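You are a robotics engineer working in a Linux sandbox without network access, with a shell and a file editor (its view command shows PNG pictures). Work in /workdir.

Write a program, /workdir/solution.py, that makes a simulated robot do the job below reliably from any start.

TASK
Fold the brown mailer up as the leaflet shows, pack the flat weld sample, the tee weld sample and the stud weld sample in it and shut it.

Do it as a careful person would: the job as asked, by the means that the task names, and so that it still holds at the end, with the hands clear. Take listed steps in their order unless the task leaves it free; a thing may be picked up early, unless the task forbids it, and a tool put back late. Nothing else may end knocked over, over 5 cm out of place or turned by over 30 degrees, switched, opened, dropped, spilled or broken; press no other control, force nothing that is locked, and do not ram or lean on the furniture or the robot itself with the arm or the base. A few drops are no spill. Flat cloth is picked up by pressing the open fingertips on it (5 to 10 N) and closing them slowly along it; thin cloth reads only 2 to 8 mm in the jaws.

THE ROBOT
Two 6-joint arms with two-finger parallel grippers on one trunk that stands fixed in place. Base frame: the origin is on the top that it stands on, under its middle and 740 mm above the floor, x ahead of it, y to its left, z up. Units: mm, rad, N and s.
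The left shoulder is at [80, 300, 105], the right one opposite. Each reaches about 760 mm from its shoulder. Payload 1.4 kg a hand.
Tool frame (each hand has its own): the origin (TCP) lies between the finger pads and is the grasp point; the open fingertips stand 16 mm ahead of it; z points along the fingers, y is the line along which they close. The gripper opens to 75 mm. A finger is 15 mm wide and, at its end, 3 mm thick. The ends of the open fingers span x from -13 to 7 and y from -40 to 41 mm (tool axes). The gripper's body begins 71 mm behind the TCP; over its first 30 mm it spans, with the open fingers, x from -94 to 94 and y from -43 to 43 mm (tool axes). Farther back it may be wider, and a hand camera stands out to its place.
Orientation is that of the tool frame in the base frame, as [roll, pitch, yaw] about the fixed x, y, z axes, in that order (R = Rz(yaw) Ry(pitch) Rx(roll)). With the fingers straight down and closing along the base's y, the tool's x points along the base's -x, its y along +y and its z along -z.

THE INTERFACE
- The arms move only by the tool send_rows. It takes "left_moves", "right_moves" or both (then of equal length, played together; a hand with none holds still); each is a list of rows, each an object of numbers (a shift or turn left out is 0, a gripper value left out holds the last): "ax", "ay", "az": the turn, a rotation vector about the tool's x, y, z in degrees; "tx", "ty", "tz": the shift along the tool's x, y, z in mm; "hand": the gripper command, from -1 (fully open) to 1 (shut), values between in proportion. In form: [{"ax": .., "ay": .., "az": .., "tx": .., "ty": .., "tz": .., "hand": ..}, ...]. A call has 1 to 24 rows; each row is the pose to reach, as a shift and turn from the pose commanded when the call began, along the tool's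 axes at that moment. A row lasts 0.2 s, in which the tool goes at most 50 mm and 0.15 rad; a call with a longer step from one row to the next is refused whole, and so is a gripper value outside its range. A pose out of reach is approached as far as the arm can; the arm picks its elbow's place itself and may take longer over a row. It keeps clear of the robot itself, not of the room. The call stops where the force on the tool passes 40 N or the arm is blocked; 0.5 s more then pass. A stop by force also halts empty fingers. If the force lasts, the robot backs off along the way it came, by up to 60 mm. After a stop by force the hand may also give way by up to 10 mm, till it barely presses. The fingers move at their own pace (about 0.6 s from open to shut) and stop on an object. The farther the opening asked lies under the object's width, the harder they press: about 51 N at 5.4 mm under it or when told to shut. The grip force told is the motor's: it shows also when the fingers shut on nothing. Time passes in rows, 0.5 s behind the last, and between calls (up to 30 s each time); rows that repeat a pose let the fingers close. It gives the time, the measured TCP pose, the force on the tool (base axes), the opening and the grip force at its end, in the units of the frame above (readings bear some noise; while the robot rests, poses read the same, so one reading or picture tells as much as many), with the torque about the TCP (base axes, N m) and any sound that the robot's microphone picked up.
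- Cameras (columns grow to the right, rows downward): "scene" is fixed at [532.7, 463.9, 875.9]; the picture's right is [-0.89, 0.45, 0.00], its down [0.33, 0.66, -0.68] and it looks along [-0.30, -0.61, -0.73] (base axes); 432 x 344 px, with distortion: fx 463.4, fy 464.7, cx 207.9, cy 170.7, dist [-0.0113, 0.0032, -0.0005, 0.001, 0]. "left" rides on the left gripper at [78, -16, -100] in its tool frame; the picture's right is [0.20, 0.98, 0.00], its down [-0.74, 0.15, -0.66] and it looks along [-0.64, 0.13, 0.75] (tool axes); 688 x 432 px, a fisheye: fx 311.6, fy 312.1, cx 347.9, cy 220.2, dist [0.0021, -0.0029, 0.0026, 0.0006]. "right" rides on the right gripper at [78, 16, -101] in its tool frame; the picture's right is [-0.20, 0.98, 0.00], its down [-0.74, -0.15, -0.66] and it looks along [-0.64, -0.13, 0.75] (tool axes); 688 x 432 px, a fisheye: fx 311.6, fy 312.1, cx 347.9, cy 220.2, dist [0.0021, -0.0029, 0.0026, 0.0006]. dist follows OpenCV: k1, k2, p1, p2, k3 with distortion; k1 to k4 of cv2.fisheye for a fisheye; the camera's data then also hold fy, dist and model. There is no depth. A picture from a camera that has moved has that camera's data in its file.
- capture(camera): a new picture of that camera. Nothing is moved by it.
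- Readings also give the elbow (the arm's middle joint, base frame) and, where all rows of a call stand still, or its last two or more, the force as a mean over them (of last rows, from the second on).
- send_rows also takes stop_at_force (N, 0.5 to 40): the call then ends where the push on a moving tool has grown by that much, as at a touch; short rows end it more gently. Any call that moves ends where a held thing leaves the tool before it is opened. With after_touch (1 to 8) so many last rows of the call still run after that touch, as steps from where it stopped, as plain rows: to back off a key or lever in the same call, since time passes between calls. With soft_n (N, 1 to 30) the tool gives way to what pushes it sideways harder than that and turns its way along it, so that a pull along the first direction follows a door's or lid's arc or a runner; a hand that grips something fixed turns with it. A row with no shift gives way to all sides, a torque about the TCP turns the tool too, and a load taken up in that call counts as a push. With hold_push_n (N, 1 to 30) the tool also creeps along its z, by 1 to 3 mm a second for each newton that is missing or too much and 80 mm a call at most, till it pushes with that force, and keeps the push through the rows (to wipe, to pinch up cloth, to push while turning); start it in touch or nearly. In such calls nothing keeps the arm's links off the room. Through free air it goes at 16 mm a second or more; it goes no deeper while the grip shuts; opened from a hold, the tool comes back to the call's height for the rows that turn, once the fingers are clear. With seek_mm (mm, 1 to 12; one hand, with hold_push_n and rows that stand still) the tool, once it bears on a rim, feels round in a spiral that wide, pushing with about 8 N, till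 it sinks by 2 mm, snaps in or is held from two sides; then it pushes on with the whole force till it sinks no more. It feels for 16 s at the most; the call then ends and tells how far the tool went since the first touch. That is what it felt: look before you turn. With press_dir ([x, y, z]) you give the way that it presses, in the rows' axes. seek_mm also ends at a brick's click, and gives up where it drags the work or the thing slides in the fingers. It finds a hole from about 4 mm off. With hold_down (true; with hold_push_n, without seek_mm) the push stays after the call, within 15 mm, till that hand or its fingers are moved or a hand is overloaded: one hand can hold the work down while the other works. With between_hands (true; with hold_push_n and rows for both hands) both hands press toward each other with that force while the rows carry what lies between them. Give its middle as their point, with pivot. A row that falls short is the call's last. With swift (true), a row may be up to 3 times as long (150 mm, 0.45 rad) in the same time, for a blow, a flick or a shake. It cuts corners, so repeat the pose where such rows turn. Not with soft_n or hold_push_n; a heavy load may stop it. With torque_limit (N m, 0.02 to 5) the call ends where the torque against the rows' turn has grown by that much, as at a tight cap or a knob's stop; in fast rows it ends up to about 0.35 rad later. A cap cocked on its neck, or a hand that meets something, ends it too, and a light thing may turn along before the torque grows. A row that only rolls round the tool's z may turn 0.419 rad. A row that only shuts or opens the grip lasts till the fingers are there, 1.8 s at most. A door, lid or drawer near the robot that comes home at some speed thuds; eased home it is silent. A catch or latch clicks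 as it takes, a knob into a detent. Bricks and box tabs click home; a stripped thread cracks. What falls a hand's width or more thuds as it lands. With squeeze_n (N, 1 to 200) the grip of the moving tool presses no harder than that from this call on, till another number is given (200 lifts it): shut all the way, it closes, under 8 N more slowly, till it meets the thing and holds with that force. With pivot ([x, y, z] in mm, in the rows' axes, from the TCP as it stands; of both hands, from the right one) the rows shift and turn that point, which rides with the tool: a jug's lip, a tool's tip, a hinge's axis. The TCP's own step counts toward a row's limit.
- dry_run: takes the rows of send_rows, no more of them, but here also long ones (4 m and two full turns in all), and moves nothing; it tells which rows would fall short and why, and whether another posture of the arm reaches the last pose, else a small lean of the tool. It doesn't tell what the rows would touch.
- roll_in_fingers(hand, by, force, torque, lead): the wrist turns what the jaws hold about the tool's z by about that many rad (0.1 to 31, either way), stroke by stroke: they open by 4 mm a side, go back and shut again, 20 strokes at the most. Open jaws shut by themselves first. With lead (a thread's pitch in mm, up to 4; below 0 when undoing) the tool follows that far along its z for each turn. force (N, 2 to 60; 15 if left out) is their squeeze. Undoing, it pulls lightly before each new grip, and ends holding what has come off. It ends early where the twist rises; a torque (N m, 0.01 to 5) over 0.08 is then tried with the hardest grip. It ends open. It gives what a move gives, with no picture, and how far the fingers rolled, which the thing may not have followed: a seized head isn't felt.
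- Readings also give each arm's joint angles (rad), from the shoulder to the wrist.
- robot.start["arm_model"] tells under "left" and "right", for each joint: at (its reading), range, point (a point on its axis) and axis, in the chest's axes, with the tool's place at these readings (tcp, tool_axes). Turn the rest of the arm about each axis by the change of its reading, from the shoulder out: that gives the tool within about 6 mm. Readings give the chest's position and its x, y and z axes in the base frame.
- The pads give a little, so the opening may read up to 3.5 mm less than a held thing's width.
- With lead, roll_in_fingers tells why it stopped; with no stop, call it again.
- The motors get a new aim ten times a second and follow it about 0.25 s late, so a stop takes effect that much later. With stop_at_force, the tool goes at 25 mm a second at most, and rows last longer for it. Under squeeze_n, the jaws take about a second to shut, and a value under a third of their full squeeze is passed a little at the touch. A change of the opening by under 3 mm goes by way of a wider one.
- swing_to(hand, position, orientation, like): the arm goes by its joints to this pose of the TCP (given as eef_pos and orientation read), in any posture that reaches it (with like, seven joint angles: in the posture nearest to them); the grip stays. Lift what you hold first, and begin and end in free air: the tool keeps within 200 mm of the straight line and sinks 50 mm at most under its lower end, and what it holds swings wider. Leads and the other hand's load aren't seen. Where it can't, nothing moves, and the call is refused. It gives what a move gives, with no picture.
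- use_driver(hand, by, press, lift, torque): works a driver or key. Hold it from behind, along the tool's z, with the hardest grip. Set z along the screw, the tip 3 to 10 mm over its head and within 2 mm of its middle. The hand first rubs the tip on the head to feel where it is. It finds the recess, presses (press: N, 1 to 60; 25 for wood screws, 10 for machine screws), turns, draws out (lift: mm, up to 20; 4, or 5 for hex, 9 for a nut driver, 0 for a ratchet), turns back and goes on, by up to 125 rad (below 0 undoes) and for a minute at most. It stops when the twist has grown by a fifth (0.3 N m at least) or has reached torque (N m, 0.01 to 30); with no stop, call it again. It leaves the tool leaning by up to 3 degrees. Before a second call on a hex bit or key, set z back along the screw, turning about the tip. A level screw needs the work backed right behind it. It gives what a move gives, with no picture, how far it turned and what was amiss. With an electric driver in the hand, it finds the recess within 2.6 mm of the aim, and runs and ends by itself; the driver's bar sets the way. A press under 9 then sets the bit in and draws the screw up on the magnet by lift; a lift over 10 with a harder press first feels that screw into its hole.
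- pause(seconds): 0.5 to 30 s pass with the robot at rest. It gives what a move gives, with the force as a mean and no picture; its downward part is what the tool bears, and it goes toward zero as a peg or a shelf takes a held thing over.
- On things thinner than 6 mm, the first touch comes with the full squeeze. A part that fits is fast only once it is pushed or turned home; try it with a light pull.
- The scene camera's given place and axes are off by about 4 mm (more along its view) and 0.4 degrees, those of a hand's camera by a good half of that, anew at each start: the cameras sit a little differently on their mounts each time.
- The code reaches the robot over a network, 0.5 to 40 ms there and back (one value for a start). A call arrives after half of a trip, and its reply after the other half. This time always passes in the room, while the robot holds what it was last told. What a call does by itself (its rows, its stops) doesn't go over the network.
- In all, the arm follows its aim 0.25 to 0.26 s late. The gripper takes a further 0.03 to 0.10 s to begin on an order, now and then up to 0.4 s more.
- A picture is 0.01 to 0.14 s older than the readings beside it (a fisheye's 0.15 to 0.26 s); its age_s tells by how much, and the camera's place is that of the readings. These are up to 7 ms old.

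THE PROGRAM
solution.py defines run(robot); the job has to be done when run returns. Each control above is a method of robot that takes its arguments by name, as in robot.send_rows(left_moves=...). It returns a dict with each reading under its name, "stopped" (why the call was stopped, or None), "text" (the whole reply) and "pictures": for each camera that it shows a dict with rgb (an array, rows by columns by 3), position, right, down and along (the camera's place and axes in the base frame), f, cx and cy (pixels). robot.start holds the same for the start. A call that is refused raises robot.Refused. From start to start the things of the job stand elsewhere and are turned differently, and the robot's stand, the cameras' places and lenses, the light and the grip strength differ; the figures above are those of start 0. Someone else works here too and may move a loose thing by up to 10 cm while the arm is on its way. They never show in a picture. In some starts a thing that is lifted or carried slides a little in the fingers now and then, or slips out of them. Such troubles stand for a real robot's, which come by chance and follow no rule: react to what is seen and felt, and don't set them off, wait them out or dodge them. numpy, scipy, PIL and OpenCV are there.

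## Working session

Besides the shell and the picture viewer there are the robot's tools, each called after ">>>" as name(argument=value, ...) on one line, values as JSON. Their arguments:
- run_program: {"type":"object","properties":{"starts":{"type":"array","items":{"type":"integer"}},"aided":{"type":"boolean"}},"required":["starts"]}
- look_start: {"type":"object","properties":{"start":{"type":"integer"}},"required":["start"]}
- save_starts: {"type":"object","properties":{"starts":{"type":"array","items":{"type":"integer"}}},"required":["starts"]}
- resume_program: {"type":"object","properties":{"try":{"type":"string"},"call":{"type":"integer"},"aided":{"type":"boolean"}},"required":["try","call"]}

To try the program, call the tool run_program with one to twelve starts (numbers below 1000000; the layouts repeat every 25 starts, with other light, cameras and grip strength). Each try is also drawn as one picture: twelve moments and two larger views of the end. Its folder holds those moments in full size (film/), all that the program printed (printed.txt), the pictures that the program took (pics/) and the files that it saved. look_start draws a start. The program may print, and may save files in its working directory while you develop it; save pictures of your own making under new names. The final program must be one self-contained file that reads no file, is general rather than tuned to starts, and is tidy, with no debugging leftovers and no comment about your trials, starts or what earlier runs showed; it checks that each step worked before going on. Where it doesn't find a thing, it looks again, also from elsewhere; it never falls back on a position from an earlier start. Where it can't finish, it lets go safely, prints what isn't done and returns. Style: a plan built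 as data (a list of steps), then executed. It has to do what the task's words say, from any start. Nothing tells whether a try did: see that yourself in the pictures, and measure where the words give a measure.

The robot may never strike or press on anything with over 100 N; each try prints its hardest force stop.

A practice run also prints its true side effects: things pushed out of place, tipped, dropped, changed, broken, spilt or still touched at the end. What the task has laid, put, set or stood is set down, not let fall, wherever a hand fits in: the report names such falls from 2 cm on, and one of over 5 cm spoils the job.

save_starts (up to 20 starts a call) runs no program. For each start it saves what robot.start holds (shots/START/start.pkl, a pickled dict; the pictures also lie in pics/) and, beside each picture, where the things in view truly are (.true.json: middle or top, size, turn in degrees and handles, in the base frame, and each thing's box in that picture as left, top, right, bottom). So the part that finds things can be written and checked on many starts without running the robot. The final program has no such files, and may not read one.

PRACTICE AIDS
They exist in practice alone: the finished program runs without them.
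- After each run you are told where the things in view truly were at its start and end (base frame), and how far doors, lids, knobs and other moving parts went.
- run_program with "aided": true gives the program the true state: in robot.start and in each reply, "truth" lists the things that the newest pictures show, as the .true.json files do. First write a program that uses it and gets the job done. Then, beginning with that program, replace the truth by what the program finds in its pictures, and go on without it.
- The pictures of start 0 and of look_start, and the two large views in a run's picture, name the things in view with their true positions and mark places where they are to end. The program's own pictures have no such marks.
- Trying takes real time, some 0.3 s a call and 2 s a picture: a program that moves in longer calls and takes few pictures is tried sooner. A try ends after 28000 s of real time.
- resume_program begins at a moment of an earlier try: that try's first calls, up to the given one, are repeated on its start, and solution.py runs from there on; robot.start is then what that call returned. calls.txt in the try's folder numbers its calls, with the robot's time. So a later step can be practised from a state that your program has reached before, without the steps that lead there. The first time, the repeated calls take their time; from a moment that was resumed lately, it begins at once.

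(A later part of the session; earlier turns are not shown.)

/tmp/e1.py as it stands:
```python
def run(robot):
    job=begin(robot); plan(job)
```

```bash
cd /workdir; cat src/e_view.py src/e_z_samples.py
```

```text
# ---------------------------------------------------------------- pictures

class View:
    """A picture, its lens and the spheres that may block it. Points are given in the camera's axes: right, down, along."""

    def __init__(self, picture, blockers=POLE):
        self.blockers = blockers
        self.rgb = picture["rgb"].astype(np.float32)
        self.focus = np.array([picture["f"], picture["fy"]])
        self.middle = np.array([picture["cx"], picture["cy"]])
        self.bend, self.fisheye = picture["dist"], picture["model"] == "fisheye"
        axes = np.array([picture["right"], picture["down"], picture["along"]]).T
        u, _, v = np.linalg.svd(axes)
        self.given = rigid(u @ v, picture["position"])
        self.grey = self.rgb.mean(2)
        self.level = np.log(self.grey + 6)
        self.slopes = {}
        self.smooth = cv2.GaussianBlur(self.rgb, (0, 0), 0.7)
        red, _, blue = self.smooth[self.grey > 40].T
        self.warm = np.percentile((red - blue) / (red + blue + 20), 88)
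        warmth = cv2.GaussianBlur(3 * self.rgb[..., 0] - 2 * self.rgb[..., 2], (0, 0), 1)
        dark = (warmth < 0.68 * np.percentile(self.grey, 70)).astype(np.uint8)
        dark = cv2.morphologyEx(dark, cv2.MORPH_OPEN, np.ones((9, 9) if self.fisheye else (4, 4), np.uint8))
        self.usable = 1 - cv2.dilate(dark, np.ones((9, 9), np.uint8)).astype(np.float32)

    def pixels(self, points):
        x, y, z = np.moveaxis(points, -1, 0)
        k = self.bend
        if self.fisheye:
            off = np.hypot(x, y) + 1e-9
            angle = np.arctan2(off, z)
            square = np.minimum(angle ** 2, 2)
            scale = angle * (1 + square * (k[0] + square * (k[1] + square * (k[2] + square * k[3])))) / off
            u, v = x * scale, y * scale
        else:
            x, y = x / np.maximum(z, 1), y / np.maximum(z, 1)
            square = np.minimum(x * x + y * y, 2)
            scale = 1 + square * (k[0] + square * (k[1] + square * k[4]))
            u = x * scale + 2 * k[2] * x * y + k[3] * (square + 2 * x * x)
            v = y * scale + k[2] * (square + 2 * y * y) + 2 * k[3] * x * y
        return np.stack([u, v], -1) * self.focus + self.middle

    @staticmethod
    def sample(image, pixels):
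        """An image's values at pixels, zero outside it."""
        flat = pixels.reshape(-1, 2).astype(np.float32)
        grid = np.resize(flat, (len(flat) // 512 + 1, 512, 2))
        values = cv2.remap(image, grid, None, cv2.INTER_LINEAR).reshape(-1, *image.shape[2:])
        return values[:len(flat)].reshape(*pixels.shape[:-1], *image.shape[2:])

    def slope(self, pixels, normals, blur):
        """The step in log brightness at pixels, across lines with these normals."""
        if blur not in self.slopes:
            smooth = cv2.GaussianBlur(self.level, (0, 0), blur)
            self.slopes[blur] = np.dstack(np.gradient(smooth)[::-1]) * 2.5 * np.hypot(blur, 1)
        return (self.sample(self.slopes[blur], pixels) * normals).sum(-1)

    def fingertip(self, near):
        """The pixel of the fingertip's end near a pixel, or None where it doesn't stand out."""
        left, top = np.round(near - 20).astype(int)
        patch = cv2.resize(cv2.GaussianBlur(self.grey, (0, 0), 0.7)[top:top + 41, left:left + 41], None, fx=4, fy=4)
        finger, behind = np.percentile(patch[110:], 8), np.median(patch[:80])
        _, labels, sizes, _ = cv2.connectedComponentsWithStats((patch < (finger + behind) / 2).astype(np.uint8))
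        if behind < 1.5 * finger or len(sizes) < 2:
            return None
        rows, columns = np.nonzero(labels == 1 + sizes[1:, cv2.CC_STAT_AREA].argmax())
        end = rows < rows.min() + 12
        if rows.min() < 8 or np.ptp(columns[end]) > 56:
            return None
        return (np.array([columns[end].mean(), rows.min()]) - 1.5) / 4 + (left, top)

# ---------------------------------------------------------------- the samples
# Sample frames: origin under the middle, x along the bar, the tee's stem or the stud's shank, z up.

def block(x0, x1, half_width, z0, z1):
    return np.array([(x, y, z) for x in (x0, x1) for y in (-half_width, half_width) for z in (z0, z1)], float)


def rod(x0, x1, radius, z):
    return np.array([(x, radius * cosd(a), z + radius * sind(a)) for x in (x0, x1) for a in range(0, 360, 36)])


SOLIDS = {"flat": [block(-50, 50, 15, 0, 16)],
          "tee": [block(-22, -12, 25, 0, 18), block(-12, 22, 5, 0, 18)],
          "stud": [block(-29, -21, 19, 0, 21), rod(-21, 21, 6.5, 10.5), rod(21, 29, 10.5, 10.5)]}
# name: (width in the jaws, weight in N, where along it the jaws take it)
SAMPLES = {"flat": (30, 3.7, 0), "tee": (10, 1.2, 9), "stud": (13, 0.9, 0)}
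PERIOD = {"flat": 180, "tee": 360, "stud": 360}
FOOT = (62, 300), (42, 106)  # middle and half size of the plate that an arm stands on


class Plan:
    """A picture laid flat on the table: where the table can be seen, and where something grey lies on it."""

    def __init__(self, view, camera, mailer, middle, half, cell, inside=False):
        self.eye, self.cell, steps = camera[:3, 3], cell, np.arange(-half, half + 1, cell)
        self.ground = np.stack(np.meshgrid(steps + middle[0], steps + middle[1], [0.0], indexing="ij"), -1)[:, :, 0]
        at = view.pixels(apply(inverse(camera), self.ground))
        rgb = view.sample(view.smooth, at)
        grey, warmth = rgb.mean(2), rgb[..., 0] - rgb[..., 2]
        tint = warmth / (rgb[..., 0] + rgb[..., 2] + 20)
        seen = (view.sample(np.ones_like(view.grey), at) > 0.99) & (np.linalg.norm(at - view.middle, axis=2) < 335)
        seen &= np.linalg.norm(self.ground - self.eye, axis=2) < 2.6 * self.eye[2]
        seen &= (np.abs(np.abs(self.ground[..., :2]) - FOOT[0]) > FOOT[1]).any(2) | (self.ground[..., 0] < 0)
        if inside:
            seen &= (np.abs(apply(inverse(mailer.frame), self.ground))[..., :2] < (84, 54)).all(2)
        points = self.ground[seen] + CARD * UP
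        seen[seen] = ~shadowed(view.blockers + (0, 0, 0, 2.5), self.eye, points) & ~covered(mailer.panels, self.eye, points)
        warm = np.percentile(tint[seen], 75) if inside and seen.any() else view.warm
        self.seen, self.wood = seen, seen & (tint > warm - 0.07)
        usual = [self.around(values) for values in (warmth, tint, grey)]
        self.light = grey / usual[2].clip(8)
        paler = (usual[1] - tint - 0.025) / 0.04
        paler = paler - 0.6 if inside else np.minimum(paler, (0.8 - warmth / usual[0].clip(8)) / 0.25)
        self.metal = np.float32(np.maximum(paler, (0.58 - self.light) / 0.14).clip(0, 1) * seen)
        self.odd = 0.4 * self.metal if inside else np.float32(np.where(seen, np.maximum(self.metal, ~self.wood), 0.5))
        self.inside = inside

    def around(self, values):
        """The mean of some values over the wood and card nearby."""
        n = int(120 / self.cell) | 1
        weights = np.float32(self.wood) + 1e-4
        return cv2.blur(values * weights, (n, n)) / cv2.blur(weights, (n, n))

    def blobs(self, most):
        """The middles of small grey things, the clearest first."""
        score = cv2.GaussianBlur(self.metal, (0, 0), 10 / self.cell) - cv2.GaussianBlur(self.odd, (0, 0), 36 / self.cell)
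        peaks = (score > 0.14) & (score == cv2.dilate(score, np.ones((int(75 / self.cell),) * 2, np.uint8)))
        return self.ground[peaks][np.argsort(-score[peaks])[:most]]

    def blank_out(self, name, place):
        """Leaves out a sample whose place is known."""
        shape = cv2.dilate(self.shape(name, np.array(place)), np.ones((3, 3), np.uint8))
        i, j = np.round((place[:2] - self.ground[0, 0, :2]) / self.cell).astype(int) - len(shape) // 2
        for image in (self.metal, self.odd):
            image[i:i + len(shape), j:j + len(shape)] *= 1 - shape

    def shape(self, name, place):
        """A sample's outline as the camera would show it, in a square about its place."""
        half, n = 76, int(76 / self.cell)
        mask = np.zeros((2 * n + 1, 2 * n + 1), np.uint8)
        for solid in SOLIDS[name]:
            rays = apply(planar(*place), solid) - self.eye
            flat = (self.eye - rays * self.eye[2] / rays[:, 2:])[:, :2] - place[:2]
            cv2.fillConvexPoly(mask, cv2.convexHull(np.int32(8 * (flat[:, ::-1] + half) / self.cell)), 1, shift=3)
        return mask

    def match(self, name, places):
        """Slides a sample's outlines over the plan. Gives how well the best one fits, and its place."""
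        best, ones = [], [np.ones((int(2 * mm / self.cell) | 1,) * 2, np.uint8) for mm in (3, 12)]
        for place in places:
            inside = self.shape(name, np.array(place))
            near, far = (cv2.dilate(inside, kernel) for kernel in ones)
            hit, stray = (cv2.matchTemplate(image, np.float32(mask), cv2.TM_CCORR)
                          for image, mask in ((self.metal, inside), (self.odd, 1.5 * far - near - 0.5 * inside)))
            fit, n = hit / (inside.sum() + stray), len(inside)
            i, j = np.unravel_index(fit.argmax(), fit.shape)
            light = np.percentile(self.light[i:i + n, j:j + n][inside > 0], 70)
            unlike = {"flat": light - 0.85, "tee": 0.6 - light, "stud": light - 0.65}[name] * (not self.inside)
            best.append((fit[i, j] - max(0, unlike), (*self.ground[i + n // 2, j + n // 2, :2], place[2])))
        return max(best)


def footprint(name, place, margin=0):
    """Points that cover a sample's place on the table."""
    x, y = np.abs(np.vstack(SOLIDS[name])[:, :2]).max(0) + margin
    return apply(planar(*place), [(a, b, 0) for a in np.linspace(-x, x, 7) for b in (-y, 0, y)])
```

```bash
cd /workdir; cat src/f_eyes.py
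```

```text
def make_marks():
    """Points along the flat blank's edges: (panel, panel across the edge or -1, x, y, outward x, outward y)."""
    names, marks = list(PANELS), []
    shapes = [np.float32(PANELS[name][3]) for name in names]
    for index, shape in enumerate(shapes):
        corners = shape if cv2.contourArea(shape, True) > 0 else shape[::-1]
        for a, b in zip(corners, np.roll(corners, -1, 0)):
            n, along = int(np.linalg.norm(b - a) / 5), unit(b - a)
            out = np.array([along[1], -along[0]])
            for point in (a + (b - a) * (i + 0.5) / n for i in range(n)):
                across = next((k for k, outline in enumerate(shapes) if k != index
                               and cv2.pointPolygonTest(outline, tuple(point + 3.5 * out), False) >= 0), -1)
                if across < 0 or PANELS[names[across]][0] != names[index]:
                    marks.append((index, across, *point, *out))
    return np.array(marks)


def outline(mailer):
    """Where the marks now are."""
    flat = np.c_[MARKS[:, 2:4], np.full(len(MARKS), CARD / 2), np.ones(len(MARKS))]
    return np.einsum("nij,nj->ni", mailer.panels[OWNER, :3], flat)


def covered(frames, eye, points):
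    """Which points the mailer's panels, in these frames, hide from an eye."""
    hidden = np.zeros(len(points), bool)
    for name, flat in zip(PANELS, np.linalg.inv(frames)):
        start, ends = apply(flat, eye), apply(flat, points)
        part = (CARD / 2 - start[2]) / (ends[:, 2] - start[2] + 1e-9)
        met = (start + part[:, None] * (ends - start))[:, :2]
        inside = (met @ HULLS[name][:, :2].T + HULLS[name][:, 2]).max(1) < 1.5
        hidden |= inside & (part > 0) & (part < 1) & (np.abs(ends[:, 2] - CARD / 2) > 2.5)
    return hidden


def shadowed(spheres, eye, points):
    """Which points these spheres hide from an eye."""
    middles = spheres[:, :3] - eye
    clear = np.linalg.norm(middles, axis=1) > spheres[:, 3] + 22
    lengths = np.linalg.norm(points - eye, axis=1)[:, None]
    reach = (points - eye) / lengths @ middles[clear].T
    miss = (middles[clear] ** 2).sum(1) - reach ** 2
    return ((reach > 0) & (reach < lengths) & (miss < (spheres[clear, 3] + 1.5) ** 2)).any(1)


def nudge(values):
    """A small shift (mm) and turn (degrees) as a frame."""
    return rigid(rotation(np.radians(values[3:])), values[:3])


def twist(point, axis):
    """Turn and shift at the origin for one degree about an axis."""
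    return np.radians(np.r_[axis, np.cross(point, axis)])


def nudges(frame):
    """The twists that go with a nudge's six values in a frame."""
    axes = frame[:3, :3].T
    return np.vstack([np.c_[0 * axes, axes], [twist(frame[:3, 3], axis) for axis in axes]])


MARKS = make_marks()
OWNER, ACROSS = MARKS[:, 0].astype(int), MARKS[:, 1].astype(int)
IS_CREASE = np.array([k >= 0 and PANELS[list(PANELS)[i]][0] == list(PANELS)[k] for i, k in zip(OWNER, ACROSS)])
HANGS_ON = np.array([[hinge in lineage(name) for hinge in HINGES] for name in PANELS])

# What the pictures tell, and how well it is known beforehand (mm, degrees).
UNKNOWNS = {"place": [30, 30, 8], "angles": [0.2] * len(HINGES), "scene": [4] * 3 + [0.4] * 3,
            "shake": [0.3] * 3 + [0.07] * 3}
for side in HANDS:
    UNKNOWNS |= {side: [2] * 3 + [0.25] * 3, side + " joints": [1, 1, 1, 2.7, 2.7, 2.7],
                 side + " play": [0.05, 0.05, 0.05, 0.2, 0.2, 0.2], side + " footing": [50] * 3 + [0.3, 0.4, 0.01]}
FOOTING_PITCH = -0.9
TABLE = (300, 0), 720  # middle and half size of the square that is searched for samples
ENDS = np.cumsum([len(spread) for spread in UNKNOWNS.values()])
PART = {name: np.arange(end - len(spread), end) for (name, spread), end in zip(UNKNOWNS.items(), ENDS)}


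class Eyes:
    """A Kalman filter over the mailer's place and folds and the arms' and cameras' errors, fed by edges."""

    def __init__(self, rig):
        self.rig = rig
        self.state = np.zeros(ENDS[-1])
        self.doubt = np.diag(np.concatenate(list(UNKNOWNS.values())) ** 2)
        self.posture = {hand: arm.joints for hand, arm in rig.arms.items()}
        self.random = np.random.default_rng(0)
        self.last, self.sightings, self.packed = None, {name: [] for name in SAMPLES}, {}
        self.table = np.zeros((2 * TABLE[1] // 5 + 1,) * 2)
        self.support = {}
        for hand, arm in rig.arms.items():
            self.state[PART[hand + " footing"][4]] = FOOTING_PITCH
            tcp, twists = self.tool(hand)
            self.measure(arm.tcp[:3, 3] - tcp[:3, 3], (np.cross(twists[:, :3], tcp[:3, 3]) + twists[:, 3:]).T, 1.5)
        self.tell_arms()

    @property
    def mailer(self):
        return Mailer(self.state[PART["place"]], dict(zip(HINGES, self.state[PART["angles"]])))

    def forget(self, indices, values, spreads):
        self.state[indices] = values
        self.doubt[indices, :] = self.doubt[:, indices] = 0
        self.doubt[indices, indices] = np.square(spreads)

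    def measure(self, misses, moves, noise):
        """Takes in measurements, given how far the state misses them and how each unknown moves them."""
        gain = self.doubt @ moves.T @ np.linalg.inv(moves @ self.doubt @ moves.T + noise ** 2 * np.eye(len(misses)))
        self.state += gain @ misses
        self.doubt -= gain @ moves @ self.doubt

    def expect(self, name, angle, spread=8):
        """A crease has been worked and should now stand at about this angle."""
        self.forget([PART["angles"][HINGES.index(name)]], angle, spread)

    def loosen(self, names, spread):
        """These creases may have given a little."""
        for index in (PART["angles"][HINGES.index(name)] for name in names):
            self.doubt[index, index] += spread ** 2

    def spread(self, name):
        index = PART["angles"][HINGES.index(name)]
        return np.sqrt(self.doubt[index, index])

    def disturb(self, mm=3, degrees=1.2):
        """The mailer has been touched, so it may have slid."""
        self.doubt[PART["place"], PART["place"]] += np.square([mm, mm, degrees])

    def carried(self, motion, mm=4, degrees=2):
        """The mailer has gone along with a hand."""
        frame, place = motion @ self.mailer.frame, self.mailer.place
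        yaw = np.degrees(np.arctan2(frame[1, 0], frame[0, 0]))
        self.state[PART["place"]] = *frame[:2, 3], place[2] + wrap(yaw - place[2])
        self.disturb(mm, degrees)

    def tool(self, hand):
        """The tool's true frame, and how each unknown moves it."""
        arm, twists = self.rig.arms[hand], np.zeros((len(self.state), 6))
        errors = np.radians(self.state[PART[hand + " joints"]] + self.state[PART[hand + " play"]])
        tcp, points, axes = arm.chain(arm.joints + errors + arm.sag(arm.joints))
        footing = nudge(self.state[PART[hand + " footing"]])
        twists[PART[hand + " joints"]] = twists[PART[hand + " play"]] = list(map(twist, apply(footing, points), axes))
        twists[PART[hand + " footing"]] = nudges(footing)
        return footing @ tcp, twists

    def camera(self, view, name):
        """The camera's true frame, and how each unknown moves it."""
        frame, twists = view.given, np.zeros((len(self.state), 6))
        if name in HANDS:
            tcp, twists = self.tool(name)
            frame = tcp @ inverse(self.rig.arms[name].tcp) @ frame
        frame = frame @ nudge(self.state[PART[name]] + self.state[PART["shake"]])
        twists[PART[name]] = twists[PART["shake"]] = nudges(frame)
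        return frame, twists

    def edges(self, view, name, panels=np.ones(len(PANELS), bool)):
        """The mailer's edges that should show: points, their pixels and how the unknowns move these."""
        mailer, (camera, twists) = self.mailer, self.camera(view, name)
        frames, eye = mailer.panels, camera[:3, 3]
        own, next_to = frames[OWNER], frames[ACROSS]
        flat = np.c_[MARKS[:, 2:4], np.full(len(MARKS), CARD / 2), np.ones(len(MARKS))]
        points, beside = (np.einsum("nij,nj->ni", f, flat)[:, :3] for f in (own, next_to))
        out, face = np.einsum("nij,nj->ni", own[:, :3, :2], MARKS[:, 4:]), own[:, :3, 2]
        along, sight = np.cross(face, out), eye - points
        front, next_front = (np.sign((sight * f[:, :3, 2]).sum(1))[:, None] for f in (own, next_to))
        bend = np.degrees(np.arccos((face * next_to[:, :3, 2]).sum(1).clip(-1, 1)))
        narrow = np.array([panel[:3] in ("top", "inn") for panel in PANELS])[OWNER]
        scored = IS_CREASE & (bend < 10) & (front[:, 0] > 0) & ~narrow
        folded = IS_CREASE & (bend > 30)
        cut = ~IS_CREASE & ((ACROSS < 0) | (np.linalg.norm(points - beside, axis=1) > 6))
        thick = cut & ((sight * out).sum(1) > 0)
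        lift = np.where(folded[:, None], (front * face + next_front * next_to[:, :3, 2]) * 0.75, front * face)
        points = points + CARD / 2 * lift * ~thick[:, None]

        def pixels(p):
            return view.pixels(apply(inverse(camera), p))

        at = pixels(points)
        flow = np.stack([pixels(points + step) - at for step in np.eye(3)], -1)
        tangent = np.einsum("nij,nj->ni", flow, along)
        scale = view.focus[0] / np.linalg.norm(sight, axis=1)
        normals = tangent[:, ::-1] * (1, -1) / np.linalg.norm(tangent, axis=1)[:, None]
        pull = np.einsum("ni,nij->nj", normals, flow)
        widths = thick * CARD * np.abs((pull * face).sum(1)) + scored * 6 * np.abs((pull * out).sum(1))
        shown = ((scored & (widths > 3) | folded | cut) & (view.sample(view.usable, at) > 0.9) & (points[:, 2] > -1)
                 & (np.linalg.norm(tangent, axis=1) > 0.35 * scale) & panels[OWNER])
        for side in "+-":
            if mailer.angles["top" + side] + mailer.angles["inner" + side] > 150:
                shown &= ~np.isin(OWNER, [list(PANELS).index(wall + " ear" + side) for wall in ("front", "back")])
                shown &= ~(cut & (OWNER == list(PANELS).index("inner" + side)))
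        shown[shown] = ~covered(frames, eye, points[shown]) & ~shadowed(view.blockers, eye, points[shown])
        wrench = np.c_[np.cross(points, pull), pull]
        moves = -wrench @ twists.T
        moves[:, PART["place"]] = np.c_[pull[:, :2], wrench @ twist(mailer.frame[:3, 3], UP)]
        creases = [mailer.crease(hinge) for hinge in HINGES]
        moves[:, PART["angles"]] = wrench @ np.array([twist(c[:3, 3], -c[:3, 1]) for c in creases]).T * HANGS_ON[OWNER]
        noise = np.hypot(0.7, scale * np.select([cut, scored], [0.4, 0.7], 1.2))
        return SimpleNamespace(**{key: value[shown] for key, value in dict(
            points=points, out=out, at=at, normals=normals, widths=widths, scored=scored, cut=cut, moves=moves,
            noise=noise, owner=OWNER).items()})

    @staticmethod
    def matches(view, edges, windows):
        """For each edge point the four strongest edges across it: their offsets in pixels and strengths."""
        offsets = np.arange(-windows.max() - 1, windows.max() + 1.1, 0.5)
        normals = edges.normals[:, None]
        line = edges.at[:, None] + normals * offsets[:, None]
        half = normals * np.maximum(edges.widths, 2)[:, None, None] / 2

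        tangents = normals[..., ::-1] * (1, -1)

        def slope(pixels, blur):
            return sum(view.slope(pixels + k * tangents, normals, blur) for k in (-2, 0, 2)) / 3

        def band(fall, rise):
            return np.sqrt(np.maximum(-fall, 0) * np.maximum(rise, 0))

        step = np.abs(slope(line, 0.9)) / 0.1
        score = band(slope(line - half, 2.5), slope(line + half, 2.5))
        flutes = np.sort([band(*(view.slope(line + side * 0.8 * half + k * tangents, normals, 0.9) for side in (-1, 1)))
                          for k in (-4, -2, 0, 2, 4)], axis=0)[-2] / np.where(edges.widths < 3, 0.07, 0.14)[:, None]
        thick = np.maximum(flutes, np.minimum(step, np.where(edges.widths < 3, 1.2, 0.5)[:, None]))
        strength = np.where(edges.scored[:, None], np.minimum(score / 0.022, 1 + score),
                            np.where(edges.widths[:, None] > 1, thick, step)) * view.sample(view.usable, line)
        peaks = (strength >= maximum_filter1d(strength, 7)) & (strength > 0.45) & (np.abs(offsets) < windows[:, None])
        best = np.argsort(-strength * peaks, axis=1)[:, :4]
        return offsets[best], np.take_along_axis(np.minimum(strength, 1.3) / 1.3 * peaks, best, 1)

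    def roughly(self, view, name, prior, share):
        """Draws many guesses at the unknowns and closes in on those that put most edges on edges."""
        edges = self.edges(view, name)
        values, vectors = np.linalg.eigh(self.doubt)
        root = vectors * np.sqrt(values.clip(1e-9))
        _, sizes, ways = np.linalg.svd(edges.moves @ root, full_matrices=False)
        ways = ways[:max(1, (sizes > 5).sum())].T
        effect = np.float32(edges.moves @ root @ ways)
        lead = ways.T @ np.linalg.solve(root, self.state - prior)
        offsets, strengths = map(np.float32, self.matches(
            view, edges, (3 * share * np.linalg.norm(effect, axis=1) + 4).clip(0, 70)))
        guesses = self.random.normal(0, 1.2 * share, (2500, ways.shape[1]))
        for _ in range(7):
            moved = np.float32(guesses) @ effect.T
            blur = np.maximum(0.3 * moved.std(0), 1.5)
            fit = np.max([s / (1 + ((moved - o) / blur) ** 2) for o, s in zip(offsets.T, strengths.T)], 0)
            order = np.argsort(((guesses + lead) ** 2).sum(1) - fit.sum(1))[:40]
            best = guesses[order]
            guesses = best[self.random.integers(0, 40, 900) * self.random.integers(1, 41, 900) // 40]
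            guesses = guesses + self.random.normal(0, 0.6 / np.sqrt(40), (900, 40)) @ (best - best.mean(0))
        self.state += root @ ways @ best[:10].mean(0)

    def swing(self, view, name, hinge, prior):
        """Tries a crease at all its likely angles and keeps the one that puts most edges on edges."""
        index, spread = PART["angles"][HINGES.index(hinge)], self.spread(hinge)
        loose = [k for k, h in enumerate(HINGES) if self.spread(h) > 4 and h not in lineage(hinge)]
        counted = HANGS_ON[:, HINGES.index(hinge)] & ~HANGS_ON[:, loose].any(1)
        best = []
        for angle in prior[index] + np.arange(-3.5 * spread, 3.5 * spread, 2.5):
            self.state[index] = angle
            edges = self.edges(view, name, counted)
            support = -((angle - prior[index]) / spread) ** 2 / 2
            if len(edges.at):
                offsets, strengths = self.matches(view, edges, 3 * edges.noise + 1)
                support += np.sum((strengths / (1 + (offsets / (2 * edges.noise[:, None])) ** 2)).max(1) - 0.3)
            best.append((support, angle))
        self.state[index] = max(best)[1]

    def finely(self, view, name, prior, window):
        """One robust least-squares step. Gives the edges, which of them were found, and the new doubt."""
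        edges = self.edges(view, name)
        offsets, strengths = self.matches(view, edges, window * edges.noise + 1)
        nearest = (strengths / (1 + (offsets / window) ** 2)).argmax(1)[:, None]
        offsets, strengths = (np.take_along_axis(a, nearest, 1)[:, 0] for a in (offsets, strengths))
        known, step = np.linalg.inv(self.doubt), np.zeros(len(prior))
        for slack in (window / 2, window / 3, 1):
            misses = (offsets - edges.moves @ step) / edges.noise
            weights = strengths / (1 + (misses / slack) ** 2) ** 2
            share = np.bincount(edges.owner, np.abs(misses) + 9 * (strengths == 0) < 2 * slack)[edges.owner]
            weights *= (share > 0.45 * np.bincount(edges.owner)[edges.owner] + 2) / (2 * edges.noise) ** 2
            doubt = np.linalg.inv(known + edges.moves.T * weights @ edges.moves)
            step = doubt @ (edges.moves.T @ (weights * offsets) + known @ (prior - self.state))
        self.state += step
        return edges, (strengths > 0) & (np.abs(misses) < 1.5), (doubt + doubt.T) / 2

    def fit(self, view, name, prior, share=1.0):
        """Fits the mailer to a picture. Gives False, and is back at the prior, where it doesn't match."""
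        loose = [hinge for hinge in HINGES if self.spread(hinge) > 4]
        stages = [(self.roughly, prior, share), (self.roughly, prior, 0.35 * share)]
        stages += [(self.swing, hinge, prior) for hinge in loose]
        for stage, *values in stages + [(self.finely, prior, window) for window in (5, 3, 2.5)]:
            if len(self.edges(view, name).at) < 30:
                self.state = prior
                return False
            result = stage(view, name, *values)
        edges, found, doubt = result
        self.support = {panel: (found[edges.owner == k].sum(), (edges.owner == k).sum())
                        for k, panel in enumerate(PANELS)}
        if np.average(found, weights=1 + 2 * edges.cut) < 0.66:
            self.state = prior
            return False
        self.doubt = doubt
        return True

    def search(self, view, name, mm, degrees):
        """Looks for the mailer far from where it was, in a plan view of the picture."""
        camera, mailer, cell = self.camera(view, name)[0], self.mailer, 3
        points = outline(mailer)
        along = np.einsum("nij,nj->ni", mailer.panels[OWNER, :3, :2], MARKS[:, :3:-1] * (-1, 1))
        use = ((ACROSS < 0) | IS_CREASE & (points[:, 2] > 20)) & (np.abs(along[:, 2]) < 0.3)
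        use &= ~covered(mailer.panels, camera[:3, 3], points)
        arms, along, layers = (points - mailer.frame[:3, 3])[use], along[use], np.round(points[use, 2] / 12)
        n, margin = mm // cell, 310 // cell
        steps = np.arange(-n - margin, n + margin + 1) * cell
        ground = np.stack(np.meshgrid(steps + mailer.place[0], steps + mailer.place[1], indexing="ij"), -1)
        maps = {}
        for layer in np.unique(layers):
            plane = np.dstack([ground, np.full(ground.shape[:2], 12 * layer + 2)])
            at = view.pixels(apply(inverse(camera), plane))
            level = cv2.GaussianBlur(view.sample(view.level, at), (0, 0), 0.9)
            usable = cv2.erode(view.sample(view.usable, at), np.ones((5, 5), np.uint8))
            dx, dy = np.gradient(level)
            for k in range(12):
                across, lengthwise = (np.abs(dx * cosd(15 * k + a) + dy * sind(15 * k + a)) for a in (90, 0))
                edge = np.float32(np.minimum((across - lengthwise) / 0.04, 1).clip(0) * usable)
                edge = cv2.dilate(edge, np.ones((3, 3), np.uint8))
                maps[layer, k] = edge - cv2.blur(edge, (15, 15))
        best = []
        for yaw in np.arange(-degrees, degrees + 1, 3):
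            cells = np.round(apply(turn(UP, yaw), arms)[:, :2] / cell).astype(int) + margin
            bins = np.round((np.degrees(np.arctan2(along[:, 1], along[:, 0])) + yaw) / 15).astype(int) % 12
            score = sum(maps[layer, k][i:i + 2 * n + 1, j:j + 2 * n + 1]
                        for (i, j), layer, k in list(zip(cells, layers, bins))[::2])
            i, j = np.unravel_index(score.argmax(), score.shape)
            best.append((score.max(), (i - n) * cell, (j - n) * cell, yaw))
        return mailer.place + max(best)[1:]

    def locate(self, view, name, mm, degrees):
        """Fits the mailer to a picture after a wide search. A small shift is put down to the camera."""
        state, doubt = self.state.copy(), self.doubt.copy()
        place = self.search(view, name, mm, degrees)
        self.state[PART["place"]] = place
        moves = self.edges(view, name).moves
        seen = moves @ (self.state - state)
        step = np.linalg.solve(np.linalg.inv(doubt) + moves.T @ moves / 900, moves.T @ seen / 900)
        if step @ np.linalg.solve(doubt, step) + np.sum((seen - moves @ step) ** 2) / 900 < (50 if self.unaimed(name) else 16):
            self.state, prior = state + step, state
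        else:
            self.forget(PART["place"], place, [30, 30, 8])
            prior = self.state.copy()
        if self.fit(view, name, prior, 0.5 if self.unaimed(name) else 0.25):
            return True
        self.state, self.doubt = state, doubt
        return False

    def unaimed(self, name):
        return name in HANDS and np.trace(self.doubt[np.ix_(*[PART[name + " joints"]] * 2)]) > 18

    def see_fingers(self, view, hand):
        """Learns from the open fingertips' pixels how the camera sits on its hand."""
        arm = self.rig.arms[hand]
        for sign in (-1, 1):
            tip = apply(inverse(view.given) @ arm.tcp, (6.5, sign * (arm.width / 2 + 1.5), 15.5))
            mount = self.state[PART[hand]]
            at = [view.pixels(apply(inverse(nudge(mount + step)), tip)) for step in np.vstack([np.zeros(6), np.eye(6)])]
            seen = view.fingertip(at[0])
            if seen is not None:
                moves = np.zeros((2, len(self.state)))
                moves[:, PART[hand]] = (at[1:] - at[0]).T
                self.measure(seen - at[0], moves, 0.7)

    def age(self, name):
        """Lets the passing errors fade as the arm moves, and the folded creases creep."""
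        self.forget(PART["shake"], 0, UNKNOWNS["shake"])
        bent = PART["angles"][np.abs(self.state[PART["angles"]]) > 3]
        self.doubt[bent, bent] += 1
        if name in HANDS:
            joints, play = self.rig.arms[name].joints, PART[name + " play"]
            kept = np.exp(-np.linalg.norm(joints - self.posture[name]) / 0.8)
            self.posture[name] = joints
            self.state[play] *= kept
            self.doubt[play, :] *= kept
            self.doubt[:, play] *= kept
            self.doubt[play, play] += (1 - kept ** 2) * np.square(UNKNOWNS[name + " play"])

    def tell_arms(self):
        self.rig.mailer = self.mailer
        for hand, arm in self.rig.arms.items():
            before = arm.tip()
            arm.offsets = np.radians(self.state[PART[hand + " joints"]] + self.state[PART[hand + " play"]])
            arm.footing = nudge(self.state[PART[hand + " footing"]])
            arm.goal = arm.tip() @ inverse(before) @ arm.goal

    def take(self, name):
        self.rig.wait(0.5)
        self.age(name)
        return View(self.rig.robot.capture(camera=name)["pictures"][name], self.rig.spheres())

    def look(self, name):
        """Takes a picture and fits the mailer to it. Gives whether that worked."""
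        view = self.take(name)
        seen = not self.unaimed(name) and self.fit(view, name, self.state.copy()) or self.locate(view, name, 120, 30)
        self.tell_arms()
        self.last = view, self.camera(view, name)[0]
        return seen

    def glance(self, name):
        """Takes a picture for the samples alone."""
        view = self.take(name)
        self.tell_arms()
        self.last = view, self.camera(view, name)[0]

    def plan(self, middle, half, cell, inside=False):
        return Plan(*self.last, self.mailer, middle, half, cell, inside)

    def samples_in(self, plan):
        """The samples that a plan of the last picture shows, as {name: (fit, place)}."""
        found = {}
        for x, y, _ in plan.blobs(5):
            rough = self.plan((x, y), 110, 2)
            fit, place, name = max((*rough.match(name, [(x, y, yaw) for yaw in range(0, PERIOD[name], 15)]), name)
                                   for name in SAMPLES)
            if fit > 0.45:
                fit, place = self.plan(place, 84, 1).match(name, [np.add(place, (0, 0, a)) for a in range(-10, 11, 2)])
                found[name] = max((fit, place), found.get(name, (0,)))
        return found

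    def note_table(self):
        """Notes the samples and the free table in the last picture."""
        plan = self.plan(*TABLE, 5)
        self.table += plan.seen * np.where(plan.odd < 0.3, 1, -1)
        for name, sighting in self.samples_in(plan).items():
            self.sightings[name].append(sighting)

    def sample(self, name):
        """Where one clear sighting, or several that agree, put a sample; else None."""
        seen = self.sightings[name]
        weight, _, place = max([(sum(f - 0.45 for f, p in seen if np.hypot(*np.subtract(p, place)[:2]) < 30), fit, place)
                                for fit, place in seen], default=(0, 0, None))
        return place if weight > 0.3 else None

    def sample_inside(self, name):
        """Where in the mailer's frame the last picture shows a sample on its floor; else None."""
        x, y, yaw = self.mailer.place
        plan = self.plan((x, y), 170, 2, True)
        for known in set(self.packed) - {name}:
            plan.blank_out(known, self.on_table(self.packed[known]))
        fit, place = plan.match(name, [(x, y, yaw + a) for a in range(0, PERIOD[name], 10)])
        return (*apply(inverse(self.mailer.frame), (*place[:2], 0))[:2], place[2] - yaw) if fit > 0.45 else None

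    def on_table(self, place):
        """A place in the mailer's frame, as one on the table."""
        return np.r_[apply(self.mailer.frame, (*place[:2], 0))[:2], place[2] + self.mailer.place[2]]

    def free(self, points):
        """How far points of the table are from anything that wasn't seen to be bare table."""
        i, j = np.moveaxis(np.round((points[..., :2] - TABLE[0] + TABLE[1]) / 5).astype(int), -1, 0)
        return 5 * cv2.distanceTransform(np.uint8(self.table > 0), cv2.DIST_L2, 3)[i, j]
```

```bash
cd /workdir; dev/mk2 < /tmp/e1.py; for n in 0 1 3 9 12 17 18 23 5 7; do echo $n; done | xargs -P2 -I{} sh -c 'dev/fake2 {} > /tmp/fk{}.txt 2>&1'; for n in 0 1 3 9 12 17 18 23 5 7; do echo "--- $n"; grep -E "Try|GAVE|Error|# route" /tmp/fk$n.txt | cut -c1-140 | head -12; tail -1 /tmp/fk$n.txt; done
```

```text
--- 0
# route r 14 rows margin 4, 0.2s
# route r 15 rows margin 1, 0.3s
# route l 28 rows margin 1, 0.5s
# route r 30 rows margin 1, 0.6s
528 22 shut the lid t=993 pics=72 {'gap': 90, 'pole': 87, 'table': 71, 'short': 0}
--- 1
# route r 18 rows margin 2, 0.0s
# route r 14 rows margin 4, 0.2s
# route r 15 rows margin 1, 0.3s
# route l 28 rows margin 1, 0.6s
# route r 30 rows margin 1, 0.6s
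524 22 shut the lid t=976 pics=72 {'gap': 90, 'pole': 87, 'table': 71, 'short': 0}
--- 3
# route r 14 rows margin 4, 0.2s
# route r 15 rows margin 1, 0.3s
# route l 28 rows margin 1, 0.4s
# route r 30 rows margin 1, 0.5s
528 22 shut the lid t=992 pics=73 {'gap': 90, 'pole': 87, 'table': 71, 'short': 0}
--- 9
# route l 17 rows margin 7, 2.1s
# route r 14 rows margin 4, 0.2s
# route r 15 rows margin 1, 0.3s
# route l 28 rows margin 1, 0.5s
# route r 30 rows margin 1, 0.5s
539 22 shut the lid t=1011 pics=75 {'gap': 90, 'pole': 87, 'table': 71, 'short': 0}
--- 12
# route r 14 rows margin 4, 0.2s
# route r 15 rows margin 1, 0.3s
# route l 26 rows margin 1, 0.5s
# route r 31 rows margin 1, 0.5s
539 22 shut the lid t=1020 pics=74 {'gap': 90, 'pole': 87, 'table': 71, 'short': 0}
--- 17
# route r 14 rows margin 4, 0.2s
# route r 15 rows margin 1, 0.3s
# route l 27 rows margin 1, 0.4s
# route r 28 rows margin 1, 0.6s
528 22 shut the lid t=992 pics=72 {'gap': 90, 'pole': 87, 'table': 71, 'short': 0}
--- 18
# route r 14 rows margin 4, 0.2s
# route r 15 rows margin 1, 0.3s
# route l 28 rows margin 1, 0.5s
# route r 30 rows margin 1, 0.5s
529 22 shut the lid t=989 pics=72 {'gap': 90, 'pole': 87, 'table': 71, 'short': 0}
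--- 23
# route r 14 rows margin 4, 0.2s
# route r 15 rows margin 1, 0.3s
# route l 27 rows margin 1, 0.5s
# route r 28 rows margin 1, 0.6s
528 22 shut the lid t=985 pics=73 {'gap': 90, 'pole': 87, 'table': 71, 'short': 0}
--- 5
# route r 14 rows margin 4, 0.2s
# route r 15 rows margin 1, 0.3s
# route l 28 rows margin 1, 0.5s
# route r 26 rows margin 1, 0.4s
485 22 shut the lid t=928 pics=73 {'gap': 90, 'pole': 86, 'table': 71, 'short': 0}
--- 7
# route r 14 rows margin 4, 0.2s
# route r 15 rows margin 1, 0.3s
# route l 28 rows margin 1, 0.5s
# route r 26 rows margin 1, 0.4s
496 22 shut the lid t=954 pics=74 {'gap': 90, 'pole': 86, 'table': 71, 'short': 0}
```

```bash
cd /workdir; nproc; dev/mk2 < /tmp/e1.py; tail -3 solution.py; ls runs | tail -3; df -h /workdir | tail -1
```

```text
2
Rig.route=route
def run(robot):
    job=begin(robot); plan(job)
057_start15
058_start15
059_start15
/dev/vda        252G  2.5G   79G   4% /
```

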